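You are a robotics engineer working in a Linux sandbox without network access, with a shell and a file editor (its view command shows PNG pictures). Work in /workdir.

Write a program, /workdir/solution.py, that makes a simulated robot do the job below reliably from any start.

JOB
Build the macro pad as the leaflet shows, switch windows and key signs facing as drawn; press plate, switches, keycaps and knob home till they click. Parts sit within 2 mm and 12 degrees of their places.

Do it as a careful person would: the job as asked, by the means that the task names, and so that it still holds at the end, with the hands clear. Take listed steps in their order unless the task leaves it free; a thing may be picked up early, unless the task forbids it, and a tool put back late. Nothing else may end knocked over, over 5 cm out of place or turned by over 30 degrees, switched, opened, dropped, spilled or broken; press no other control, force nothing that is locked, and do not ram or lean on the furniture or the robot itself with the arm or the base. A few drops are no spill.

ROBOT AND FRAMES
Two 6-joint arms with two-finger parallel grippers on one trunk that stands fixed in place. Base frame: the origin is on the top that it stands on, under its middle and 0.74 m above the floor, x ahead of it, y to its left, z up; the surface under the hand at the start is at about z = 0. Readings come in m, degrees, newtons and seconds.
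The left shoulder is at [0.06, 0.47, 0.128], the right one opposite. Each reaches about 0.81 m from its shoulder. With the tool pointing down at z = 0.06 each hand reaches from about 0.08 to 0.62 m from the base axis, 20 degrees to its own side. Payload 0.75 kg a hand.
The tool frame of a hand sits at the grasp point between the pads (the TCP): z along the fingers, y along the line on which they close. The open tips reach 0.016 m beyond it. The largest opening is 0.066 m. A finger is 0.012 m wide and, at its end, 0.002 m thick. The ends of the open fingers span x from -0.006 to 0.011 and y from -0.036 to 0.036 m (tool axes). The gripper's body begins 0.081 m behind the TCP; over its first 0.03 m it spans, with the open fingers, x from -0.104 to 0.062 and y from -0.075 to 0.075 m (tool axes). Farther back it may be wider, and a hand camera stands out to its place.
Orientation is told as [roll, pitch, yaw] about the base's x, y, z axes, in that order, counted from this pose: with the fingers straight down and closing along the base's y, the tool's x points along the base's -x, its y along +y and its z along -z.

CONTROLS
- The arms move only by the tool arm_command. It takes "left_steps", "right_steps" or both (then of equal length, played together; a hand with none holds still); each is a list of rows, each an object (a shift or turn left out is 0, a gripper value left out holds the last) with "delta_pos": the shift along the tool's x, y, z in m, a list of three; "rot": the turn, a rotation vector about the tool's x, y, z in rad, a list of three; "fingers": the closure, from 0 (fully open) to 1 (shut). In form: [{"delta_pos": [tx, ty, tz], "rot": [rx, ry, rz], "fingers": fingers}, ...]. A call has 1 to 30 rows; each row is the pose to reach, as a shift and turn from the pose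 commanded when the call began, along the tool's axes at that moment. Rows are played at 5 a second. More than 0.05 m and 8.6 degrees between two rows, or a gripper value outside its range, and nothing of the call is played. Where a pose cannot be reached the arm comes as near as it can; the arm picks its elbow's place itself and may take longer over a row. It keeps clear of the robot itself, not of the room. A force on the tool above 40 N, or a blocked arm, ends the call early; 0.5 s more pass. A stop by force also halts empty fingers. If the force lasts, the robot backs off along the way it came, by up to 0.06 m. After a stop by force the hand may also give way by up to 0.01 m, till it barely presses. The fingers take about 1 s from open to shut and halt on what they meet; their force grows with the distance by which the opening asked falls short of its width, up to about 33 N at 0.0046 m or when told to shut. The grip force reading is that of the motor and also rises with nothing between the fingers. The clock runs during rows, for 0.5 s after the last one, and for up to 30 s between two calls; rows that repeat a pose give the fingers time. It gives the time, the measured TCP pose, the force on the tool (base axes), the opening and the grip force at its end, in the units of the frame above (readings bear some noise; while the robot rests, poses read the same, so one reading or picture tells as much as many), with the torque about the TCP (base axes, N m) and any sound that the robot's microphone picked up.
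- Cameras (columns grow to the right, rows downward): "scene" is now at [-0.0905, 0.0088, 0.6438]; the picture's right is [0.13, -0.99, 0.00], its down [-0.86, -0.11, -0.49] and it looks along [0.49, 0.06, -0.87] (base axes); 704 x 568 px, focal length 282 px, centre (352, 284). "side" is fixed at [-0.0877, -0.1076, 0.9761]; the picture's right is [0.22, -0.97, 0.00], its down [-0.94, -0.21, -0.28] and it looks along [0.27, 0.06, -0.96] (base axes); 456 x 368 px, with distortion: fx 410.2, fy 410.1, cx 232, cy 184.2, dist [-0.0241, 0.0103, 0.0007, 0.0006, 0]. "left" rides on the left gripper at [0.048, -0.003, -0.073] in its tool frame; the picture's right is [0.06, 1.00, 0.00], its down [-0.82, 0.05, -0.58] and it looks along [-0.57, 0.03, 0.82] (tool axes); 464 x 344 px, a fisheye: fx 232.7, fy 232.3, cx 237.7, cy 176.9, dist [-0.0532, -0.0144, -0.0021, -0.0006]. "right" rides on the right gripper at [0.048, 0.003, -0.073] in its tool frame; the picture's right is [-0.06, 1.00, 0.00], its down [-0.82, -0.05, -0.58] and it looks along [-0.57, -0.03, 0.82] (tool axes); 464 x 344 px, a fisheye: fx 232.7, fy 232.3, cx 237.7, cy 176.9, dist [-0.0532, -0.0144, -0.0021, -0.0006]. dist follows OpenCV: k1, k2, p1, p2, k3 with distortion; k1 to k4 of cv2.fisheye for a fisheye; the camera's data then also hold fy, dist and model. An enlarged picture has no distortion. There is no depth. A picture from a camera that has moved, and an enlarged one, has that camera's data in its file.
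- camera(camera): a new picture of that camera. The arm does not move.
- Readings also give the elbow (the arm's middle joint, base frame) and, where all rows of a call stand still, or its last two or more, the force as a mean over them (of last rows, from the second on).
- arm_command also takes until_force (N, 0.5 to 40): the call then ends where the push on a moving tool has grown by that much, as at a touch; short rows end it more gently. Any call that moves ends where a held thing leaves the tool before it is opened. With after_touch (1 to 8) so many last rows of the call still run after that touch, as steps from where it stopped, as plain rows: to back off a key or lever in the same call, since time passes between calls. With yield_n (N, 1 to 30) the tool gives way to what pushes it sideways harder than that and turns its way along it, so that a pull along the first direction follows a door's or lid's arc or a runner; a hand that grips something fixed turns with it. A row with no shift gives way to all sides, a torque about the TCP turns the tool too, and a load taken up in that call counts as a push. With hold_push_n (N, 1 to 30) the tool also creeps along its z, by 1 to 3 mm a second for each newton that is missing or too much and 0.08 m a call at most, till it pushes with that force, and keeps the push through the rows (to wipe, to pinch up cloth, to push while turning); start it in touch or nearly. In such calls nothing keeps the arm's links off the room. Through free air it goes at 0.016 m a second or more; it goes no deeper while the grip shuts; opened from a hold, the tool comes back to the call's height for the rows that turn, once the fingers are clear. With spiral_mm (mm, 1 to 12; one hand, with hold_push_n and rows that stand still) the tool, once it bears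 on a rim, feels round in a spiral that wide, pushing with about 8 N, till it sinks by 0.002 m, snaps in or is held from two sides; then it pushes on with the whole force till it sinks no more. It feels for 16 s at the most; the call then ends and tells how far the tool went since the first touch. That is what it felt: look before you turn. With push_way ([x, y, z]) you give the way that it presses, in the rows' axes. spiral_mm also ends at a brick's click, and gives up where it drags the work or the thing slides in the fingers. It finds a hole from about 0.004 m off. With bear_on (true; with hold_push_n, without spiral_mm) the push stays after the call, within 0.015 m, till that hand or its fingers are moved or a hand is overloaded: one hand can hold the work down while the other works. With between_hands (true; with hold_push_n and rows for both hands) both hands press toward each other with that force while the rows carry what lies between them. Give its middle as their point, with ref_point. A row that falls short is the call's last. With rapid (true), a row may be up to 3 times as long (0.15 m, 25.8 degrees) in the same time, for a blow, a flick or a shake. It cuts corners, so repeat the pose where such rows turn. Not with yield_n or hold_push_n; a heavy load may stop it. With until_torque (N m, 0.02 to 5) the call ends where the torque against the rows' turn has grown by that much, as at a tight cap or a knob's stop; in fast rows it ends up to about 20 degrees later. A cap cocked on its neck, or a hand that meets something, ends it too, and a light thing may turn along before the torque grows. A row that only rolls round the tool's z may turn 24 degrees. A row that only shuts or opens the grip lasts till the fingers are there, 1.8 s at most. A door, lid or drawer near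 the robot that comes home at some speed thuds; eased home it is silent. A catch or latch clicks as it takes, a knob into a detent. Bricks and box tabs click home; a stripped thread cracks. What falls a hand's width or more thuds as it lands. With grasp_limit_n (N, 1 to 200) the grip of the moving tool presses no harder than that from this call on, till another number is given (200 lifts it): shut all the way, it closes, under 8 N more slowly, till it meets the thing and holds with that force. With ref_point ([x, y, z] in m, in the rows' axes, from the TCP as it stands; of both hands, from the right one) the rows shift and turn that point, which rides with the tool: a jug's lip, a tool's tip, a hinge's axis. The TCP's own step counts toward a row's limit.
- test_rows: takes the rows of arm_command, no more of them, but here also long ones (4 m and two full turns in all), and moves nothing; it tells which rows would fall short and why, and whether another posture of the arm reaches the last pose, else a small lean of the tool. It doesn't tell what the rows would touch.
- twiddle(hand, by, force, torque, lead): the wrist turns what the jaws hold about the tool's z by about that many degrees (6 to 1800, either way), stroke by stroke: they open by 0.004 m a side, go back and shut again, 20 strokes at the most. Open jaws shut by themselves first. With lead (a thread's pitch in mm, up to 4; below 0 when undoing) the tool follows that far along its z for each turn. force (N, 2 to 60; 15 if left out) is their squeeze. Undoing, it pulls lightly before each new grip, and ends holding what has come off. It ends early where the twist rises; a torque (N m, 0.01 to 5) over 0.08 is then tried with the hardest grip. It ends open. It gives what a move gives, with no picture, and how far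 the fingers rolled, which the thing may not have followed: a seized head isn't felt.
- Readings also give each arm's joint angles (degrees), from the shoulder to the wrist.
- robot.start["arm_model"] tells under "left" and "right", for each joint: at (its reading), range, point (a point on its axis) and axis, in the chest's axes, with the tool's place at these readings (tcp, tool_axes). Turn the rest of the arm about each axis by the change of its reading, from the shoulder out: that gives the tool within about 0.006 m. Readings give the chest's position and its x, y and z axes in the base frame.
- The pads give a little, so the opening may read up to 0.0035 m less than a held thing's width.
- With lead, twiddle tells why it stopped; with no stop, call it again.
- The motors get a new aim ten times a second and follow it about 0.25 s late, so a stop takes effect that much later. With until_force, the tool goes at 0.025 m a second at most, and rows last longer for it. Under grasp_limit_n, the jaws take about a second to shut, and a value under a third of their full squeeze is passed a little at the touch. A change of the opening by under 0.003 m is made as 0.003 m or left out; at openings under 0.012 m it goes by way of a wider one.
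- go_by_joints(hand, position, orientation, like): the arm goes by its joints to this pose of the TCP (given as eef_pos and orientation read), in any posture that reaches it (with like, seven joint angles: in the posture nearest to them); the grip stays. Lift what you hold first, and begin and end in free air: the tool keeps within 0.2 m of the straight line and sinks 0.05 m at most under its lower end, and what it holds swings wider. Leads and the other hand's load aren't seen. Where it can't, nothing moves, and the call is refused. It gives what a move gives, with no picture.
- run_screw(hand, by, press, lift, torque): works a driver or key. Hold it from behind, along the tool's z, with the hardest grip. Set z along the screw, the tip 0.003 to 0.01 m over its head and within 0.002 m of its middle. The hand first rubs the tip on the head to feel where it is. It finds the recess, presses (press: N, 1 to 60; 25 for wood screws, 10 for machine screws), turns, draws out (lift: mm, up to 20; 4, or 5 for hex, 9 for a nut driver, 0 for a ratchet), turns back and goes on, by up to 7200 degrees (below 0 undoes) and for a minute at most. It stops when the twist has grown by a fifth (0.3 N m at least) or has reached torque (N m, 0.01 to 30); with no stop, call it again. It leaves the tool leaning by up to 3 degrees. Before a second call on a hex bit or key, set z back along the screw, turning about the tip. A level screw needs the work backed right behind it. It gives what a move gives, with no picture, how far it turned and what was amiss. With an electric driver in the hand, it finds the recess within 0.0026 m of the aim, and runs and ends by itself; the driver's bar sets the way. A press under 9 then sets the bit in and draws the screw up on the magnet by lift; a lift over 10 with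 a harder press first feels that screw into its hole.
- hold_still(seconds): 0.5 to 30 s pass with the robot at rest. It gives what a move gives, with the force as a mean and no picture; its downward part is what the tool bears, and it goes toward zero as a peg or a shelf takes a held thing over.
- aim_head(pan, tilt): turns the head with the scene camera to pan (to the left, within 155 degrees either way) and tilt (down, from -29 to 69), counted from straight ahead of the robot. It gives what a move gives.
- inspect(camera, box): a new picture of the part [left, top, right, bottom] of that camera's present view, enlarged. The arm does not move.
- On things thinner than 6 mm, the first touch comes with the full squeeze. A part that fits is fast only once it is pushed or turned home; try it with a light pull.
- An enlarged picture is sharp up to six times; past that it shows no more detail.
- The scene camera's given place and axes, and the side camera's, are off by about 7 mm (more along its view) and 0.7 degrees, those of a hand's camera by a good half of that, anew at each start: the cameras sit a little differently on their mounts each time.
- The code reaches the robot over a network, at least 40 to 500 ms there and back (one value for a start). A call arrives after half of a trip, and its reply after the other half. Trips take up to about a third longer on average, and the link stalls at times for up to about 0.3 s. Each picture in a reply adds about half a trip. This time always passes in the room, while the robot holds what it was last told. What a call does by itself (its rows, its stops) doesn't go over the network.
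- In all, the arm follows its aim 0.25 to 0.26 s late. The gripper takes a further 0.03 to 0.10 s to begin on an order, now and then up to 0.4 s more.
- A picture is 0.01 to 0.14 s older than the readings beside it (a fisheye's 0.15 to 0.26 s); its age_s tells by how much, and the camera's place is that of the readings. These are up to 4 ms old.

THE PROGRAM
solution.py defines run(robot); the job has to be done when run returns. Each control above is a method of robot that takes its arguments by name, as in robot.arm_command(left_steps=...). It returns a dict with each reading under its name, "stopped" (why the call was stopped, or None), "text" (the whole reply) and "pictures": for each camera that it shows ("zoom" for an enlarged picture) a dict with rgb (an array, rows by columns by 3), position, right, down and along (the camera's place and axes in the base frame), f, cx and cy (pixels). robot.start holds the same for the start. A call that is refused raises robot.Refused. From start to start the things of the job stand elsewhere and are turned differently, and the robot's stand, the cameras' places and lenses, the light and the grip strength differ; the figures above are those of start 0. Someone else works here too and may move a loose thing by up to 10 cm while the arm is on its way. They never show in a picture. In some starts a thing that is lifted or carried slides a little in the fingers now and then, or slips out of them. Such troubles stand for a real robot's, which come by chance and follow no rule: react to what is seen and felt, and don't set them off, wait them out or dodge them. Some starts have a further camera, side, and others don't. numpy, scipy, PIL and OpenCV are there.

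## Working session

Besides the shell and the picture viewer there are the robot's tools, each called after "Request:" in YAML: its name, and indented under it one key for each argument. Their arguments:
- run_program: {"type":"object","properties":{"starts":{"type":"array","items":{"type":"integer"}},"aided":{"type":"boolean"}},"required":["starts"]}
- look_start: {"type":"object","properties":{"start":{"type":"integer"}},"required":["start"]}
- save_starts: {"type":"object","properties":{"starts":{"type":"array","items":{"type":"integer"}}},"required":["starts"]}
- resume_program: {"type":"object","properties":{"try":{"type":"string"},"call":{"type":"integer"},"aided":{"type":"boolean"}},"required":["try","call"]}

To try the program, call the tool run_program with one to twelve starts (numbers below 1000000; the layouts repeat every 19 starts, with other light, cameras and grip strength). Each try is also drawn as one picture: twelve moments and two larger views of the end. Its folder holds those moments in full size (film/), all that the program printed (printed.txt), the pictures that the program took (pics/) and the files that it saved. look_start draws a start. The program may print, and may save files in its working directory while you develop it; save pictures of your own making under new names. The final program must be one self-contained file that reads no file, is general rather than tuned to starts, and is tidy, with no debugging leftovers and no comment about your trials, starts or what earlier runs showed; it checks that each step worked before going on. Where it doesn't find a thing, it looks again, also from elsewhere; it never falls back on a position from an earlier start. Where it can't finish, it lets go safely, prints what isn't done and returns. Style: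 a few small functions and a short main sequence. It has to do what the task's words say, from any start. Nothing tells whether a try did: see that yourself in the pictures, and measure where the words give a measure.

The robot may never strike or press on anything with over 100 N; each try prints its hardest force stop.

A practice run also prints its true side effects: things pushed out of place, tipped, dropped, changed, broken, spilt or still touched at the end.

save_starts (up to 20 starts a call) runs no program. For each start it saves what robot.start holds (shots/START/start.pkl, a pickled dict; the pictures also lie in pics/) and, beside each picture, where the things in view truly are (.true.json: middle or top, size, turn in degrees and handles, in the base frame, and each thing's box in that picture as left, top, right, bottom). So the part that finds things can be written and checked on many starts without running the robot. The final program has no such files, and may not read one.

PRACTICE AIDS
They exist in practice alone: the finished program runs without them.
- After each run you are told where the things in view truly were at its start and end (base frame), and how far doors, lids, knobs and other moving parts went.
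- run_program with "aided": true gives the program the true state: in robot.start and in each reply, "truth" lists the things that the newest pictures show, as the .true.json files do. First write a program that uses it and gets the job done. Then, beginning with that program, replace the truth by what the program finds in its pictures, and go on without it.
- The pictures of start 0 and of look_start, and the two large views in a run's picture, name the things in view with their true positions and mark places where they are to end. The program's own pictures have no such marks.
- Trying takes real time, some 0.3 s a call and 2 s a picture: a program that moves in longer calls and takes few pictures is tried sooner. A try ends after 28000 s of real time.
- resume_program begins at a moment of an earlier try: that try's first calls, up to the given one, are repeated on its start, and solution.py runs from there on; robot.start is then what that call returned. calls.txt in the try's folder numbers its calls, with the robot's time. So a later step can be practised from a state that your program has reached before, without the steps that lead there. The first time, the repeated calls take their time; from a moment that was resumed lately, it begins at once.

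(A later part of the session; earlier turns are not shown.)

```bash
cd /workdir && ls && ls tools && wc -l src/*.py && cat tools/tail.py && cat tools/mk.sh && cat tools/final.sh
```

```text
old
pics
runs
shots
solution.py
src
start0
tools
J.pkl
dev.py
ed.py
final.sh
lib0.py
lib1.py
mk.sh
mont.py
pics.py
sig.pkl
sum.py
sv.py
tail.py
vis.py
vs.py
   70 src/a_geom.py
   86 src/b_model.py
  146 src/c_see.py
  107 src/d_parts.py
  237 src/e_find.py
  261 src/f_arm.py
  292 src/g_bench.py
  270 src/h_job.py
 1469 total

# ================= development tail
import pickle, time, os, glob
np.set_printoptions(precision=2,suppress=True,linewidth=170)
import builtins
def print(*a,**k):
    with open('log.txt','a') as f: builtins.print(*a,file=f)
    if a and isinstance(a[0],str) and a[0].startswith(('Not done','Done','Ended')): builtins.print(*a)
NOTES={}; CALLS=[0]; CAP=[1e9,19]
class Cap(Exception): pass
class Counted:
    def __init__(s,robot): s.r=robot; s.start=robot.start; s.Refused=robot.Refused
    def __getattr__(s,k):
        f=getattr(s.r,k)
        def g(**kw):
            CALLS[0]+=1
            if CALLS[0]>CAP[0]: CAP[0]=1e9; raise Cap()
            try: r=f(**kw)
            except s.Refused as e: print("   REFUSED",CALLS[0],k,str(e)[:60],np.array(kw.get("position",0)),np.array(kw.get("orientation",0))); CALLS[0]-=1; raise
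            st=r.get('stopped') or ''
            if st and 'as much as was asked' not in st: print('   STOP',CALLS[0],k,st.split(';')[0][:110])
            for l in r.get('text','').split('\n'):
                if 'heard' in l: print('   HEARD',CALLS[0],l[:100])
            return r
        return g
def draw(view,things,s=1):
    im=cv2.resize((255*np.clip(view.soft@np.linalg.inv(OPPONENT),0,1)**1.6).astype('u1'),None,fx=s,fy=s,interpolation=cv2.INTER_CUBIC)
    for (m,t,oth),col in zip(things,[(0,255,0),(255,0,255),(0,255,255),(255,255,0)]*19):
        Q,n,c=view.outline(m,t,oth); uv=view.pixels(carry(t,Q))
        for u in uv:
            u=np.round((u+.5)*s-.5).astype(int); im[max(u[1],0):u[1]+1,max(u[0],0):u[0]+2]=col
    return im
def show(view,label,*things):
    im=draw(view,[(t[0],t[1],t[2] if len(t)>2 else ()) for t in things]); cv2.putText(im,f'{CALLS[0]} {label}',(3,14),0,.5,(255,255,0),1)
    n=CALLS[0]; k=len(glob.glob(f'v{n:04d}*.jpg'))
    cv2.imwrite(f'v{n:04d}_{k}.jpg',im[...,::-1],[1,90])
def note(A,reply,camera):
    NOTES[CALLS[0]]=dict(hand=A.hand,pose=camera,tip=A.tip,opening=A.opening,held=A.held and (A.held.name,A.held.pose),truth=reply.get('truth'))
    pickle.dump(NOTES,open('notes.pkl','wb'))
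def said(A,label=''):
    t=A.reply['text']; print('   ',CALLS[0],label,'tip',A.tip[:3,3],'F',A.force,'w %.1f'%A.opening,'t %.0f'%A.reply['time_s'],(A.reply['stopped'] or '').replace('the force on the tool changed by as much as was asked','F')[:50],*[l[:200] for l in t.split('\n') if not l.startswith(('left_','right_','time_s','chest','head','stopped','stops')) and 'joints allow' not in l and 'heard' not in l])
def truth(B,what):
    r=B.robot.camera(camera='scene'); print('    truth',[(t['name'],t['centre'],t['yaw'],t['tilt'],t['foot_top_z']) for t in r.get('truth',[]) if what in t['name']])
def where(A,seat): print('    part off',twist(inv(seat)@A.tip@A.held.pose))
def checkpoint(B):
    if len(B.built)==CAP[1]<19: CAP[1]=19; raise Cap()
    d={k:v for k,v in B.__dict__.items() if k not in('robot','arms','loose','fixed','pad','built')}
    d['_arms']=[{k:v for k,v in A.__dict__.items() if k not in('robot','held')}|{'held':A.held and A.held.__dict__} for A in B.arms]
    for a in d['_arms']: a['reply']={k:v for k,v in a['reply'].items() if k!='pictures'}; a['lens']=dict(a['lens'],rgb=np.zeros((344,464,0)))
    d['built']=[(p.name,p.pose) for p in B.built]; d['_loose']=[p.__dict__ for p in B.loose]; d['_fixed']=[t[1] for t in B.fixed]; d['_n']=CALLS[0]
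    pickle.dump(d,open(f'state{CALLS[0]:04d}.pkl','wb')); print('== checkpoint',CALLS[0],'built',len(B.built),'cpu %.0f'%time.process_time())
def restore(robot,run,n):
    d=pickle.load(open(glob.glob(f'/workdir/runs/{run}*/state{n:04d}.pkl')[0],'rb')); B=Bench.__new__(Bench); B.lost=[]; B.tried=[]; B.robot=robot; CALLS[0]=d.pop('_n'); B.arms=[]
    for a in d.pop('_arms'):
        A=Arm.__new__(Arm); A.__dict__.update(a); A.robot=robot; A.held=A.held and Part(**A.held); B.arms.append(A)
    B.loose=[Part(**p) for p in d.pop('_loose')]; B.fixed=list(zip((GROUND,LEAFLET,STAND),d.pop('_fixed')))
    built=d.pop('built'); B.clicks=[]; B.__dict__.update(d); lost,tried=B.lost,B.tried
    for A in B.arms: A.clicks=B.clicks
    B.built=[]; B.pad=Model(case_solids(),1.2)
    for name,seat in built: B.add(name,seat)
    B.lost,B.tried=lost,tried
    return B

def finale(B):
    print('Done' if len(B.built)==19 else 'Ended',len(B.built),'calls',CALLS[0],'cpu %.0f'%time.process_time())
    u,v=View(B.robot.camera(camera='scene')['pictures']['scene'],B.head).pixels(0*Z)
    cv2.imwrite('end.png',B.robot.inspect(camera='scene',box=[u-55,v-44,u+55,v+44])['pictures']['zoom']['rgb'][180:380,:,::-1])
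def drops(B,places):
    name,seat=STEPS[len(B.built)]
    for x,y,h,yaw in places:
        for attempt in range(5):
            print('=== step',len(B.built),name,'attempt',attempt,'call',CALLS[0])
            try:
                recover(B,seat)
                if yaw is None:
                    arm=pick(B,find(B,name,seat),seat).arm
                    arm.travel(max((hand_at((x,y,h),a,l) for a in range(0,360,30) for l in (0,20,-20)),key=lambda T:arm.can(T)*100+clearance(arm.way_out(T),66,B.fixed[1:],30)-.1*leaning(T)))
                else: arm=fetch(B,name,seat); arm.travel(shift(x,y,h)@turn(Z*yaw)@inv(arm.held.pose))
                print('>>> DROP',x,y,h,yaw,CALLS[0]); arm.grip(66); B.robot.hold_still(seconds=1); truth(B,name); B.tried=[]; break
            except Trouble as e: print(f'{name}: {e}')
    if places and yaw is None: recover(B,seat); raise Cap()
def spill(B,name,seat):
    if name in FLAT: return
    rng=np.random.default_rng([len(B.built),int(1e4*abs(B.robot.start['left_eef_pos'][0]))])
    for attempt in range(5):
        print('=== step',len(B.built),name,'attempt',attempt,'call',CALLS[0])
        try:
            recover(B,seat); arm=fetch(B,name,seat)
            for _ in range(200):
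                x,y=rng.uniform(-70,70),rng.uniform(0,18); T=hand_at((x,y,24 if name in SWITCHES else 29),rng.uniform(0,360),rng.uniform(-40,40))
                if arm.can(T,8) and clearance(arm.way_out(T),40,B.standing,15)>6: break
            arm.travel(T); print('>>> DROP %.0f %.0f'%(x,y),CALLS[0]); arm.grip(34); B.robot.hold_still(seconds=1); truth(B,name); B.tried=[]; break
        except Trouble as e: print(f'{name}: {e}')
_run=run; _install=install
def main(robot,run=None,n=None,last=19,first=(),cap=3000,drop={},spills=(),each=1e9):
    global Bench,install
    def install(B,name,seat):
        if len(B.built) in spills: spill(B,name,seat)
        CAP[0]=min(cap,CALLS[0]+each); _install(B,name,seat); CAP[0]=cap
    CAP[:]=cap,last
    if run:
        B=restore(Counted(robot),run,n); k=len(B.built); STEPS[k:]=[STEPS[i] for i in first]+[s for i,s in enumerate(STEPS) if i>=k and i not in first]
        try:
            for name,seat in STEPS[k:]: checkpoint(B); drops(B,drop.get(len(B.built),())); install(B,name,seat)
        except (Trouble,Cap) as e: print('Not done',e)
        withdraw(B)
    else:
        kept=[]; init=Bench.__init__
        Bench.__init__=lambda s,r:(init(s,r),kept.append(s))[0]
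        try: _run(Counted(robot))
        except Cap: withdraw(kept[0])
        B=kept[0]
    CAP[:]=1e9,19; checkpoint(B); finale(B)
#!/bin/bash
# mk.sh ["args of main"] : development build
cd /workdir; cat src/*.py tools/tail.py > solution.py; echo "def run(robot): main(robot${1:+,$1})" >> solution.py; python3 -m pyflakes solution.py 2>/dev/null | grep -v "redefin\|unused"; python3 -c "import solution"
#!/bin/bash
cd /workdir; cat src/*.py | grep -v '#D$' > solution.py; python3 -m pyflakes solution.py; python3 -c "import solution"; wc solution.py; awk 'length>125' solution.py | wc -l
```

```bash
cd /workdir && cat src/a_geom.py src/b_model.py src/c_see.py src/d_parts.py
```

```text
"""Builds the macro pad: board, plate, eight switches, eight keycaps and the knob.

All things are found by fitting solid models of the kit to the pictures. The arms' readings are off by some mm,
so each hand is steered by what its own camera shows of the pad and of the part in its fingers.
"""
import re
from collections import namedtuple
from copy import copy
from dataclasses import dataclass
from functools import lru_cache
from itertools import islice, product

import cv2
import numpy as np
from scipy.ndimage import gaussian_filter
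from scipy.spatial import ConvexHull
from scipy.spatial.distance import cdist
from scipy.spatial.transform import Rotation

# ---------------------------------------------------------------- frames (mm, degrees)

X, Y, Z = np.eye(3)


def frame(axes=np.eye(3), origin=(0, 0, 0)):
    T = np.eye(4)
    T[:3, :3], T[:3, 3] = axes, origin
    return T


def shift(*xyz):
    return frame(origin=np.ravel(xyz))


def turn(vector):
    return frame(Rotation.from_rotvec(np.array(vector, float), degrees=True).as_matrix())


def inv(T):
    return frame(T[:3, :3].T, -T[:3, :3].T @ T[:3, 3])


def carry(T, points):
    return np.asarray(points) @ T[:3, :3].T + T[:3, 3]


def length(v):
    return np.linalg.norm(v, axis=-1)


def unit(v):
    return v / (length(v)[..., None] + 1e-12)


def twist(T):
    """A frame as six numbers: shift and rotation vector."""
    return np.r_[T[:3, 3], Rotation.from_matrix(T[:3, :3]).as_rotvec(degrees=True)]


def from_twist(v):
    return shift(v[:3]) @ turn(v[3:])


def angle(a, b):
    return np.degrees(np.arccos(np.clip(unit(a) @ unit(b), -1, 1)))


def swing(a, b):
    """The shortest turn that takes direction a to direction b."""
    return turn(unit(np.cross(a, b) + 1e-9 * X) * angle(a, b))

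# ---------------------------------------------------------------- solid models

COLOURS = {
    "none": (.62, .63, .63), "mat": (.47, .50, .55), "rack": (.12, .12, .12), "wood": (.95, .78, .55),
    "brass": (.80, .58, .17), "rim": (.22, .28, .38), "black": (.14, .14, .14), "window": (.30, .30, .30),
    "light": (1.1, 1.1, 1.05), "board": (.2, .47, .3), "steel": (.60, .58, .53), "mirror": [np.nan] * 3,
    "red top": (1, .56, .48), "blue top": (.54, .72, 1), "red stem": (.80, .28, .25), "blue stem": (.23, .39, .79),
    "white": (.74, .73, .69), "green": (.28, .64, .30), "teal": (.18, .64, .66), "purple": (.58, .33, .75),
    "red": (.70, .21, .19), "yellow": (.92, .79, .20), "orange": (.95, .52, .19), "pink": (.98, .58, .78)}
COLOURS.update({f"{name} {tone}": np.multiply(rgb, factor)
                for name, rgb in COLOURS.items() for tone, factor in (("shade", .6), ("lit", 1.45))})
OPPONENT = np.array([(.58, .58, .58), (1.4, -1.4, 0), (.8, .8, -1.6)], "f4").T
TINT = np.sqrt(np.array(list(COLOURS.values()), "f4")) @ OPPONENT


class Model:
    """A union of convex solids, each given by a colour's name and its corners."""

    def __init__(self, solids, step=.5):
        planes, points, ways = [], [], []
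        for _, corners in solids:
            hull = ConvexHull(corners)
            planes.append(np.unique(hull.equations.round(5), axis=0))
            folds = (hull.equations[:, None, :3] * hull.equations[hull.neighbors, :3]).sum(2) < .9995
            for i, k in zip(*np.nonzero(folds & (hull.neighbors > np.arange(len(folds))[:, None]))):
                a, b = hull.points[np.delete(hull.simplices[i], k)]
                n = max(1, int(length(b - a) / step))
                points.append(np.linspace(a, b, 2 * n + 1)[1::2])
                ways.append(np.tile(unit(b - a), (n, 1)))
        self.solids, self.points, self.ways = solids, np.vstack(points), np.vstack(ways)
        self.planes = [p.astype("f4") for p in planes]
        self.labels = [list(COLOURS).index(name) for name, _ in solids]
        self.corners = np.vstack([corners for _, corners in solids])
        self.middle = (self.corners.min(0) + self.corners.max(0)) / 2
        self.centres = np.array([np.mean(corners, 0) for _, corners in solids])
        self.radii = np.array([length(corners - c).max() for (_, corners), c in zip(solids, self.centres)])
        self.levers = np.cross(np.eye(3), self.centres[:, None]).astype("f4")

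    def cast(self, origins, rays):
        """How far along each ray the model is met, and with which colour."""
        depth, label = np.full(len(rays), np.inf, "f4"), np.zeros(len(rays), int)
        origins, ways, rays = (a.T.astype("f4") for a in np.broadcast_arrays(origins, unit(rays), rays))
        moments = np.cross(origins, ways, axis=0)
        for planes, colour, lever, radius in zip(self.planes, self.labels, self.levers, self.radii):
            k = np.flatnonzero(((lever @ ways - moments) ** 2).sum(0) < radius ** 2)
            if not len(k):
                continue
            slope = planes[:, :3] @ rays[:, k] + 1e-12
            t = -(planes[:, :3] @ origins[:, k] + planes[:, 3:]) / slope
            enter, leave = np.where(slope < 0, t, 0).max(0), np.where(slope > 0, t, 1e9).min(0)
            hit = (enter < leave) & (enter < depth[k])
            depth[k[hit]], label[k[hit]] = enter[hit], colour
        return depth, label

    def distance(self, points, most=20):
        """A lower bound of each point's distance from the model; negative inside."""
        gap = np.full(len(points), most, float)
        for planes, k in zip(self.planes, cdist(self.centres, points) < self.radii[:, None] + most):
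            gap[k] = np.minimum(gap[k], (planes[:, :3] @ points[k].T + planes[:, 3:]).max(0))
        return gap


def slab(xs, ys, zs):
    return [(x, y, z) for x in xs for y in ys for z in zs]


def box(width, depth, *zs, r=0):
    """Corners of a centred rectangle, rounded by r, at the heights zs."""
    return [(sx * (width / 2 - r * a), sy * (depth / 2 - r * b), z) for z in zs
            for sx in (-1, 1) for sy in (-1, 1) for a, b in ((0, 1), (.293, .293), (1, 0))]


def disc(size, *zs, at=(0, 0), n=12):
    return [(at[0] + size / 2 * np.cos(a), at[1] + size / 2 * np.sin(a), z)
            for a in np.arange(n) * 2 * np.pi / n for z in zs]


def faced(colour, corners):
    """A prism with a coloured top and dark sides."""
    top = np.max(corners, 0)[2] - .05
    return [(colour, np.maximum(corners, [-1e9, -1e9, top])), ("black", np.minimum(corners, [1e9, 1e9, top]))]


def placed(solids, T):
    return [(name, carry(T, corners)) for name, corners in solids]

# ---------------------------------------------------------------- fitting models to pictures


def camera_pose(picture):
    axes = Rotation.from_matrix(np.c_[picture["right"], picture["down"], picture["along"]])
    return frame(axes.as_matrix(), 1000 * np.array(picture["position"]))


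def unsigned(v):
    """Vectors in the plane with their angles doubled, so that opposite ones are equal."""
    return np.stack([v[..., 0] ** 2 - v[..., 1] ** 2, 2 * v[..., 0] * v[..., 1]], -1)


def unlike(colours, tint):
    """How far these colours are from any shade of that tint."""
    return length(colours - np.clip(colours @ tint / (tint @ tint), .4, 1.35)[..., None] * tint)


class View:
    """An undistorted picture and its camera's pose. A thing is a pair of a model and a pose."""

    def __init__(self, picture, pose):
        self.pose, self.f, self.centre = pose, picture["f"], np.array([picture["cx"], picture["cy"]]) - .5
        self.size = np.array(picture["rgb"].shape[1::-1])
        self.soft = cv2.GaussianBlur(np.sqrt(picture["rgb"].astype("f4") / 255) @ OPPONENT, (0, 0), 1)

    def depth(self, points):
        return (points - self.pose[:3, 3]) @ self.pose[:3, 2]

    def pixels(self, points):
        points = carry(inv(self.pose), points)
        return self.f * points[..., :2] / np.maximum(points[..., 2:], 1) + self.centre

    def rays(self, uv):
        return (uv - self.centre) / self.f @ self.pose[:3, :2].T + self.pose[:3, 2]

    def sample(self, uv, grain):
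        """Colours at a grid of pixels, averaged over grain pixels."""
        grain = max(1., grain)
        low = np.clip(uv.min((0, 1)) - 2 * grain, 0, self.size - 4 * grain).astype(int)
        high = np.maximum(uv.max((0, 1)) + 3 * grain, low + 4 * grain).astype(int)
        small = cv2.resize(self.soft[low[1]:high[1], low[0]:high[0]], None, fx=1 / grain, fy=1 / grain,
                           interpolation=cv2.INTER_AREA)
        return cv2.remap(small, ((uv - low + .5) / grain - .5).astype("f4"), None, cv2.INTER_LINEAR,
                         borderMode=cv2.BORDER_REPLICATE)

    def facing(self, point):
        """A frame at the point with its z along the line of sight."""
        return shift(point) @ swing(Z, point - self.pose[:3, 3])

    def trace(self, things, uv):
        """Depth and colour of the nearest thing at these pixels."""
        rays = self.rays(uv)
        depth, label = np.array([model.cast(carry(inv(T), self.pose[:3, 3]), rays @ T[:3, :3])
                                 for model, T in things]).swapaxes(0, 1)
        return depth.min(0), label[depth.argmin(0), np.arange(len(uv))].astype(int)

    def without(self, things, model):
        """The view with plain grey wherever it glares, or looks more like the things there than like the model."""
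        uv = np.dstack(np.meshgrid(*(np.arange(2, n, 4) for n in self.size)))
        labels = self.trace(things, uv.reshape(-1, 2))[1].reshape(uv.shape[:2])
        margin, strange = np.ones((1 + 2 * round(self.f / self.depth(0 * Z) / 2),) * 2), np.ones(self.size[::-1])
        for label in np.unique(labels):
            near = cv2.resize(cv2.dilate((labels == label).astype("u1"), margin), self.size) > 0
            strange[near] = np.minimum(strange[near], unlike(self.soft[near], TINT[label]))
        strange -= np.min([unlike(self.soft, TINT[label]) for label in set(model.labels)], 0)
        strange *= self.soft @ np.linalg.inv(OPPONENT)[:, 0] < .95
        kept = cv2.morphologyEx(np.clip(strange / .06, 0, 1), cv2.MORPH_OPEN, np.ones((5, 5)))[..., None]
        view = copy(self)
        view.soft = (kept * self.soft + (1 - kept) * .7 * TINT[0]).astype("f4")
        return view

    def outline(self, model, T, others=()):
        """Visible model points where the colour changes, with the normal and the change there."""
        P, things = carry(T, model.points), [(model, T), *others]
        uv, depth = self.pixels(P), self.depth(P)
        normal = unit(self.pixels(P + .01 * model.ways @ T[:3, :3].T) - uv)[:, ::-1] * [-1, 1]
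        k = np.flatnonzero((depth > 5) & (uv > 4).all(1) & (uv < self.size - 5).all(1))
        k = k[self.trace(things, uv[k])[0] > depth[k] - .15]
        (near_a, a), (near_b, b) = (self.trace(things, uv[k] + side * normal[k]) for side in (-.8, .8))
        edge = (TINT[a] != TINT[b]).any(1) & (np.abs(np.minimum(near_a, near_b) / depth[k] - 1) < 10 / self.f)
        return model.points[k[edge]], normal[k[edge]], np.nan_to_num(TINT[b[edge]] - TINT[a[edge]])

    def edges(self, uv, normal, change, reach):
        """Distance along each normal to the best matching edge, and that edge's strength."""
        steps = np.arange(-reach - 2, reach + 3)
        line = (uv[:, None] + steps[:, None] * normal[:, None]).astype("f4")
        profile = cv2.remap(self.soft, line, None, cv2.INTER_LINEAR, borderMode=cv2.BORDER_REPLICATE)
        slope = (profile[:, 2:] - profile[:, :-2]) / 2
        match = np.maximum((slope * change[:, None]).sum(2), 0) + .08 * np.abs(slope[..., 0])
        match /= length(change)[:, None] + .03
        a, b, c = match[:, :-2], match[:, 1:-1], match[:, 2:]
        peaks = b * ((b >= a) & (b >= c)) * np.exp(-(steps[2:-2] / reach) ** 2)
        best = np.arange(len(uv)), peaks.argmax(1)
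        fine = np.clip((a - c)[best] / np.minimum(2 * (a - 2 * b + c)[best], -1e-9), -.5, .5)
        return steps[2:-2][best[1]] + fine, np.minimum(peaks[best] / .02, 1)

    def fit(self, model, T, others=(), reaches=(2, 1.2, .8, .5, .4), slack=(20, 20)):
        """Pull the outline onto the picture's edges; gives the pose and a score from 0 to 1."""
        start, v, stiff = T, np.zeros(6), np.repeat(slack, 6 // len(slack)) ** -2.
        for reach in reaches:
            points, normal, change = self.outline(model, T, others)
            if len(points) < 20:
                return T, 0
            reach = max(3, int(reach * self.f / np.median(self.depth(carry(T, points)))))
            uv = self.pixels(carry(T, points))
            distance, weight = self.edges(uv, normal, change, reach)

            def miss(v):
                return ((self.pixels(carry(start @ from_twist(v), points)) - uv) * normal).sum(1) - distance
            J = (np.array([miss(v + e) for e in .01 * np.eye(6)]) - miss(v)) / .01
            for spread in np.maximum(reach * np.array([.5, .35, .25, .2]), .6):
                r = miss(v)
                W = J * weight / (1 + (r / spread) ** 2) ** 2 / 4
                v = v - np.linalg.solve(W @ J.T + np.diag(stiff), W @ r + stiff * v)
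            T = start @ from_twist(v)
        return T, np.mean(weight * np.exp(-miss(v) ** 2 / 2))

    def slide(self, model, guesses, reach, others=()):
        """Slide each guess over the picture by up to reach; gives poses and their matches, the best first."""
        scale = self.f / max(self.depth(guesses[0][:3, 3]), 80)
        grain, found = max(1, reach * scale / 24), []
        corners = np.vstack([self.pixels(carry(T, model.corners)) for T in guesses]).clip(0, self.size)
        low, high = np.floor(corners.min(0) - 26 * grain), corners.max(0) + 26 * grain
        small = self.sample(np.dstack(np.meshgrid(*map(np.arange, low, high, [grain] * 2))), grain)
        slope = np.stack(np.gradient(cv2.GaussianBlur(small, (0, 0), .8), axis=(1, 0)), 2)
        size = np.linalg.norm(slope, axis=(2, 3))[..., None]
        cues = np.dstack([slope.reshape(*size.shape[:2], 6) / (size + .02),
                          unsigned(slope[..., 0]) / (size ** 2 + 2 * np.median(size) ** 2 + 1e-9)])
        for T in guesses:
            points, normal, change = self.outline(model, T, others)
            cells = np.round((self.pixels(carry(T, points)) - low) / grain - 24).astype(int)
            wanted = np.c_[normal.repeat(3, 1) * np.tile(unit(change), 2), unsigned(normal) * ~change.any(1)[:, None]]
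            match = np.zeros((49, 49))
            for (u, v), cue in zip(cells, wanted.astype("f4")):
                match += cues[v:v + 49, u:u + 49] @ cue
            v, u = np.unravel_index(match.argmax(), match.shape)
            step = self.pose[:3, :2] @ [u - 24, v - 24] * grain / scale
            found.append((shift(step) @ T, match.max() / (len(points) + 20)))
        return sorted(found, key=lambda pair: -pair[1])

    def seek(self, model, guesses, reach, others=(), keep=3, **options):
        """Fit the first guess and the few that match best after sliding, and keep the best fit."""
        starts = [guesses[0]] + [T for T, _ in self.slide(model, guesses, reach, others)[:keep]]
        return max((self.fit(model, T, others, **options) for T in starts), key=lambda pair: pair[1])

# ---------------------------------------------------------------- the kit
# Pad frame: origin in the middle of the fitted plate's top face, x to the right, y to the back.

ORIGIN = np.eye(4)
KEYS = dict(zip(["white", "green", "teal", "purple", "red", "yellow", "orange", "pink"], 19.05 * np.array(
    [(-3.25, -.5), (-2.25, -.5), (-1.25, -.5), (-.25, -.5), (1.25, -.5), (2.25, -.5), (3.25, -.5), (2.25, .5)])))
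SHAFT, PINS = np.array([9.525, 12]), [(-3.81, 2.54), (2.54, 5.08)]
RIM, MAT, TABLE = 1.5, -19.5, -29.5  # heights
ARROW = [[(4.7, 0), (.2, 4), (.2, -4)], [(.3, 1.55), (.3, -1.55), (-4.6, 1.55), (-4.6, -1.55)]]
SIGNS = {  # ink, heading and shapes of each key's sign, as the leaflet draws it
    "white": ("black", 0, [[(0, 4.7), (-4.7, .2), (4.7, .2)], [(-2.9, .3), (2.9, .3), (-2.9, -4.2), (2.9, -4.2)]]),
    "green": ("light", 0, [[(4.3, 0), (-3.2, 4.3), (-3.2, -4.3)]]),
    "teal": ("light", 0, [[(1.8, 0), (-4.5, 4), (-4.5, -4)], [(2.1, 3.9), (2.1, -3.9), (4.2, 3.9), (4.2, -3.9)]]),
    "purple": ("light", 0, [[(-4.4, 1.8), (-4.4, -1.8), (0, 1.8), (0, -1.8)],
                            [(-1.4, 1.8), (-1.4, -1.8), (2.7, 4.7), (2.7, -4.7)]]),
    "red": ("light", 180, ARROW), "orange": ("black", 0, ARROW),
    "yellow": ("black", -90, ARROW), "pink": ("black", 90, ARROW)}


def case_solids():
    shell = np.array(box(169.4, 62.4, MAT, RIM, r=4.4))
    solids = [("black", box(161, 62.2, MAT, MAT + 8.9)), ("brass", box(99.6, 24.4, MAT, MAT + 9.6)),
              ("brass", slab((-70.6, -34), (-32, -30), (MAT + 8, MAT + 15.3)))]
    for s in (-1, 1):
        solids += [("rim", np.maximum(shell, [78.3, -99, -99]) * [s, 1, 1]),
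                   ("black", slab((78.25 * s, 79 * s), (-25.4, 25.4), (MAT, RIM - .05)))]
        for t in (-1, 1):
            solids += [("rim", slab((15 * s, 78.3 * s), (25.4 * t, 31.2 * t), (MAT, RIM))),
                       ("black", slab((15.05 * s, 78.3 * s), (25.35 * t, 26 * t), (MAT, RIM - .05)))]
    return solids


def mat_solids():
    solids = [("mat", slab((-290, 290), (-100, 131.5), (TABLE, MAT)))]
    for s in (-1, 1):
        solids += [("wood", slab((-78.7, 78.7), (32.3 * s, 38.3 * s), (MAT, MAT + 6))),
                   ("wood", slab((85.7 * s, 91.7 * s), (-24.4, 24.4), (MAT, MAT + 6))),
                   ("wood", slab(45 * s + np.array([-198, -192]), (-48.5, -17.5), (MAT, MAT + 6.5))),
                   ("rack", slab((117, 270.5), 22 * s + np.array([76.5, 87.5]), (MAT, MAT + 6)))]
    return solids


def leaflet_solids():
    return placed([("light", slab((-212, 212), (0, 302), (-4, 0))), ("black", slab((8, 195), (12, 78), (-1, .1))),
                   ("brass", slab((17, 186), (20, 71), (-1, .2)))], turn(60 * X))


def board_solids():
    marks = [("black", 4, .03, [0]), ("brass", 4.3, .02, PINS), ("black", 2.5, .04, PINS)]
    holes = [(colour, disc(size, -1, top, at=key + at, n=8))
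             for key in KEYS.values() for colour, size, top, places in marks for at in places]
    encoder = faced("light", np.add(box(12, 12, 0, 3), [*SHAFT, 0])) + [("steel", disc(6, 0, 19.4, at=SHAFT))]
    chip = ("black", np.add(box(10.3, 10.3, 0, 1), [-47, 10, 0]))
    return [*holes, *faced("board", box(148, 42, -1.6, 0, r=1.3)), *encoder, chip]


def plate_solids():
    h, (x, y) = 6.8, KEYS["pink"]
    bars = np.sort([-78, 78, *(key[0] + side for key in list(KEYS.values())[:7] for side in (-h, h))])
    pieces = [((-78, 78), ys) for ys in ((-25, -y - h), (h - y, y - h), (y + h, 25))]
    pieces += [(xs, (y - h, y + h)) for xs in ((-78, x - h), (x + h, 78))]
    pieces += [(xs, (-y - h, h - y)) for xs in bars.reshape(-1, 2)]
    bore = [("black", disc(8.6, -1, .02, at=SHAFT))]
    return sum((faced("brass", slab(xs, ys, (-1.5, 0))) for xs, ys in pieces), bore)


def switch_solids(colour):
    return [("black", box(15.6, 15.6, 0, .9, r=.6)),
            ("black", box(13.7, 13.7, 0, -3.3, r=.5) + box(12.13, 12.13, -5.07, r=.5)),
            ("black", disc(3.75, -5, -7.2, n=8) + disc(2.2, -8.1, n=8)),
            ("window", slab((-3.15, 3.15), (-3.65, -7.15), (1.3, 6.2))),
            (colour + " top", box(14.6, 14.6, .9, r=.7) + box(14.15, 14.15, 3.6, r=.7) + box(10.9, 10.9, 6.07, r=.7)),
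            *((colour + " stem", box(*size)) for size in ((7, 5.47, 6, 6.37), (4, 1.27, 6, 10.3), (1.27, 4, 6, 10.3))),
            *(("brass", np.add(box(1.3, .4, -5, -8), [*pin, 0])) for pin in PINS)]


def cap_solids(colour):
    ink, heading, shapes = SIGNS[colour]
    sign = [(ink, [(x, y, z) for x, y in shape for z in (10, 10.83)]) for shape in shapes]
    return placed(sign, turn(Z * heading)) + [
        (colour, box(18, 18, 0, r=1.1) + box(14.9, 14.9, 9.55, r=1.4) + box(13.75, 13.75, 10.8, r=1.4)),
        (colour + " lit", box(18, 18, 0, r=1.1) + box(15.5, 15.5, -.015)),
        (colour + " shade", box(15.5, 15.5, -.02, 1)),
        (colour + " lit", disc(5.6, -.04, 1)), (colour + " shade", disc(3.7, -.06, 1))]


def knob_solids():
    return [("mirror shade", disc(18.1, 0, 14.4, n=16) + disc(16.6, 15.1, n=16)),
            ("mirror", disc(16.6, 15, 15.12, n=24))]


SWITCHES = ["red switch", "blue switch"]
MODELS = {"board": Model(board_solids(), 1), "plate": Model(plate_solids(), 1), "knob": Model(knob_solids()),
          **{name: Model(switch_solids(name.split()[0])) for name in SWITCHES},
          **{colour + " cap": Model(cap_solids(colour)) for colour in KEYS}}
# For each flat part, how its key holes stand out: colour weights, size of the surroundings, kind of contrast.
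FLAT = {"plate": ((1, 0, -1), 35, cv2.subtract), "board": ((1, 0, 0), 11, cv2.absdiff)}
SMALL = [name for name in MODELS if name not in FLAT]
BORE = Model([("black", disc(6.4, 0, .01))], .25)
JIG, LEAFLET = Model(case_solids() + mat_solids(), 2), Model(leaflet_solids(), 6)
PLATE_REST = shift(-195, 60, MAT + 8.5)
RESTS = placed([("wood", slab((x - 3, x + 3), (-20.5, 20.5), (-8.5, -1.8))) for x in (-52.5, 52.5)], PLATE_REST)
GROUND = Model(mat_solids() + [("none", box(2000, 2000, TABLE - 99, TABLE))] + RESTS, 99)
STAND = Model([("black", corners) for corners in (
    disc(106, 0, 42), box(70, 70, 42, 60) + box(56, 56, 110), disc(50, 100) + disc(54, 500, at=(-140, 0)),
    *(disc(236, 0, 20, at=(60, y)) for y in (-470, 470)))], 99)
```

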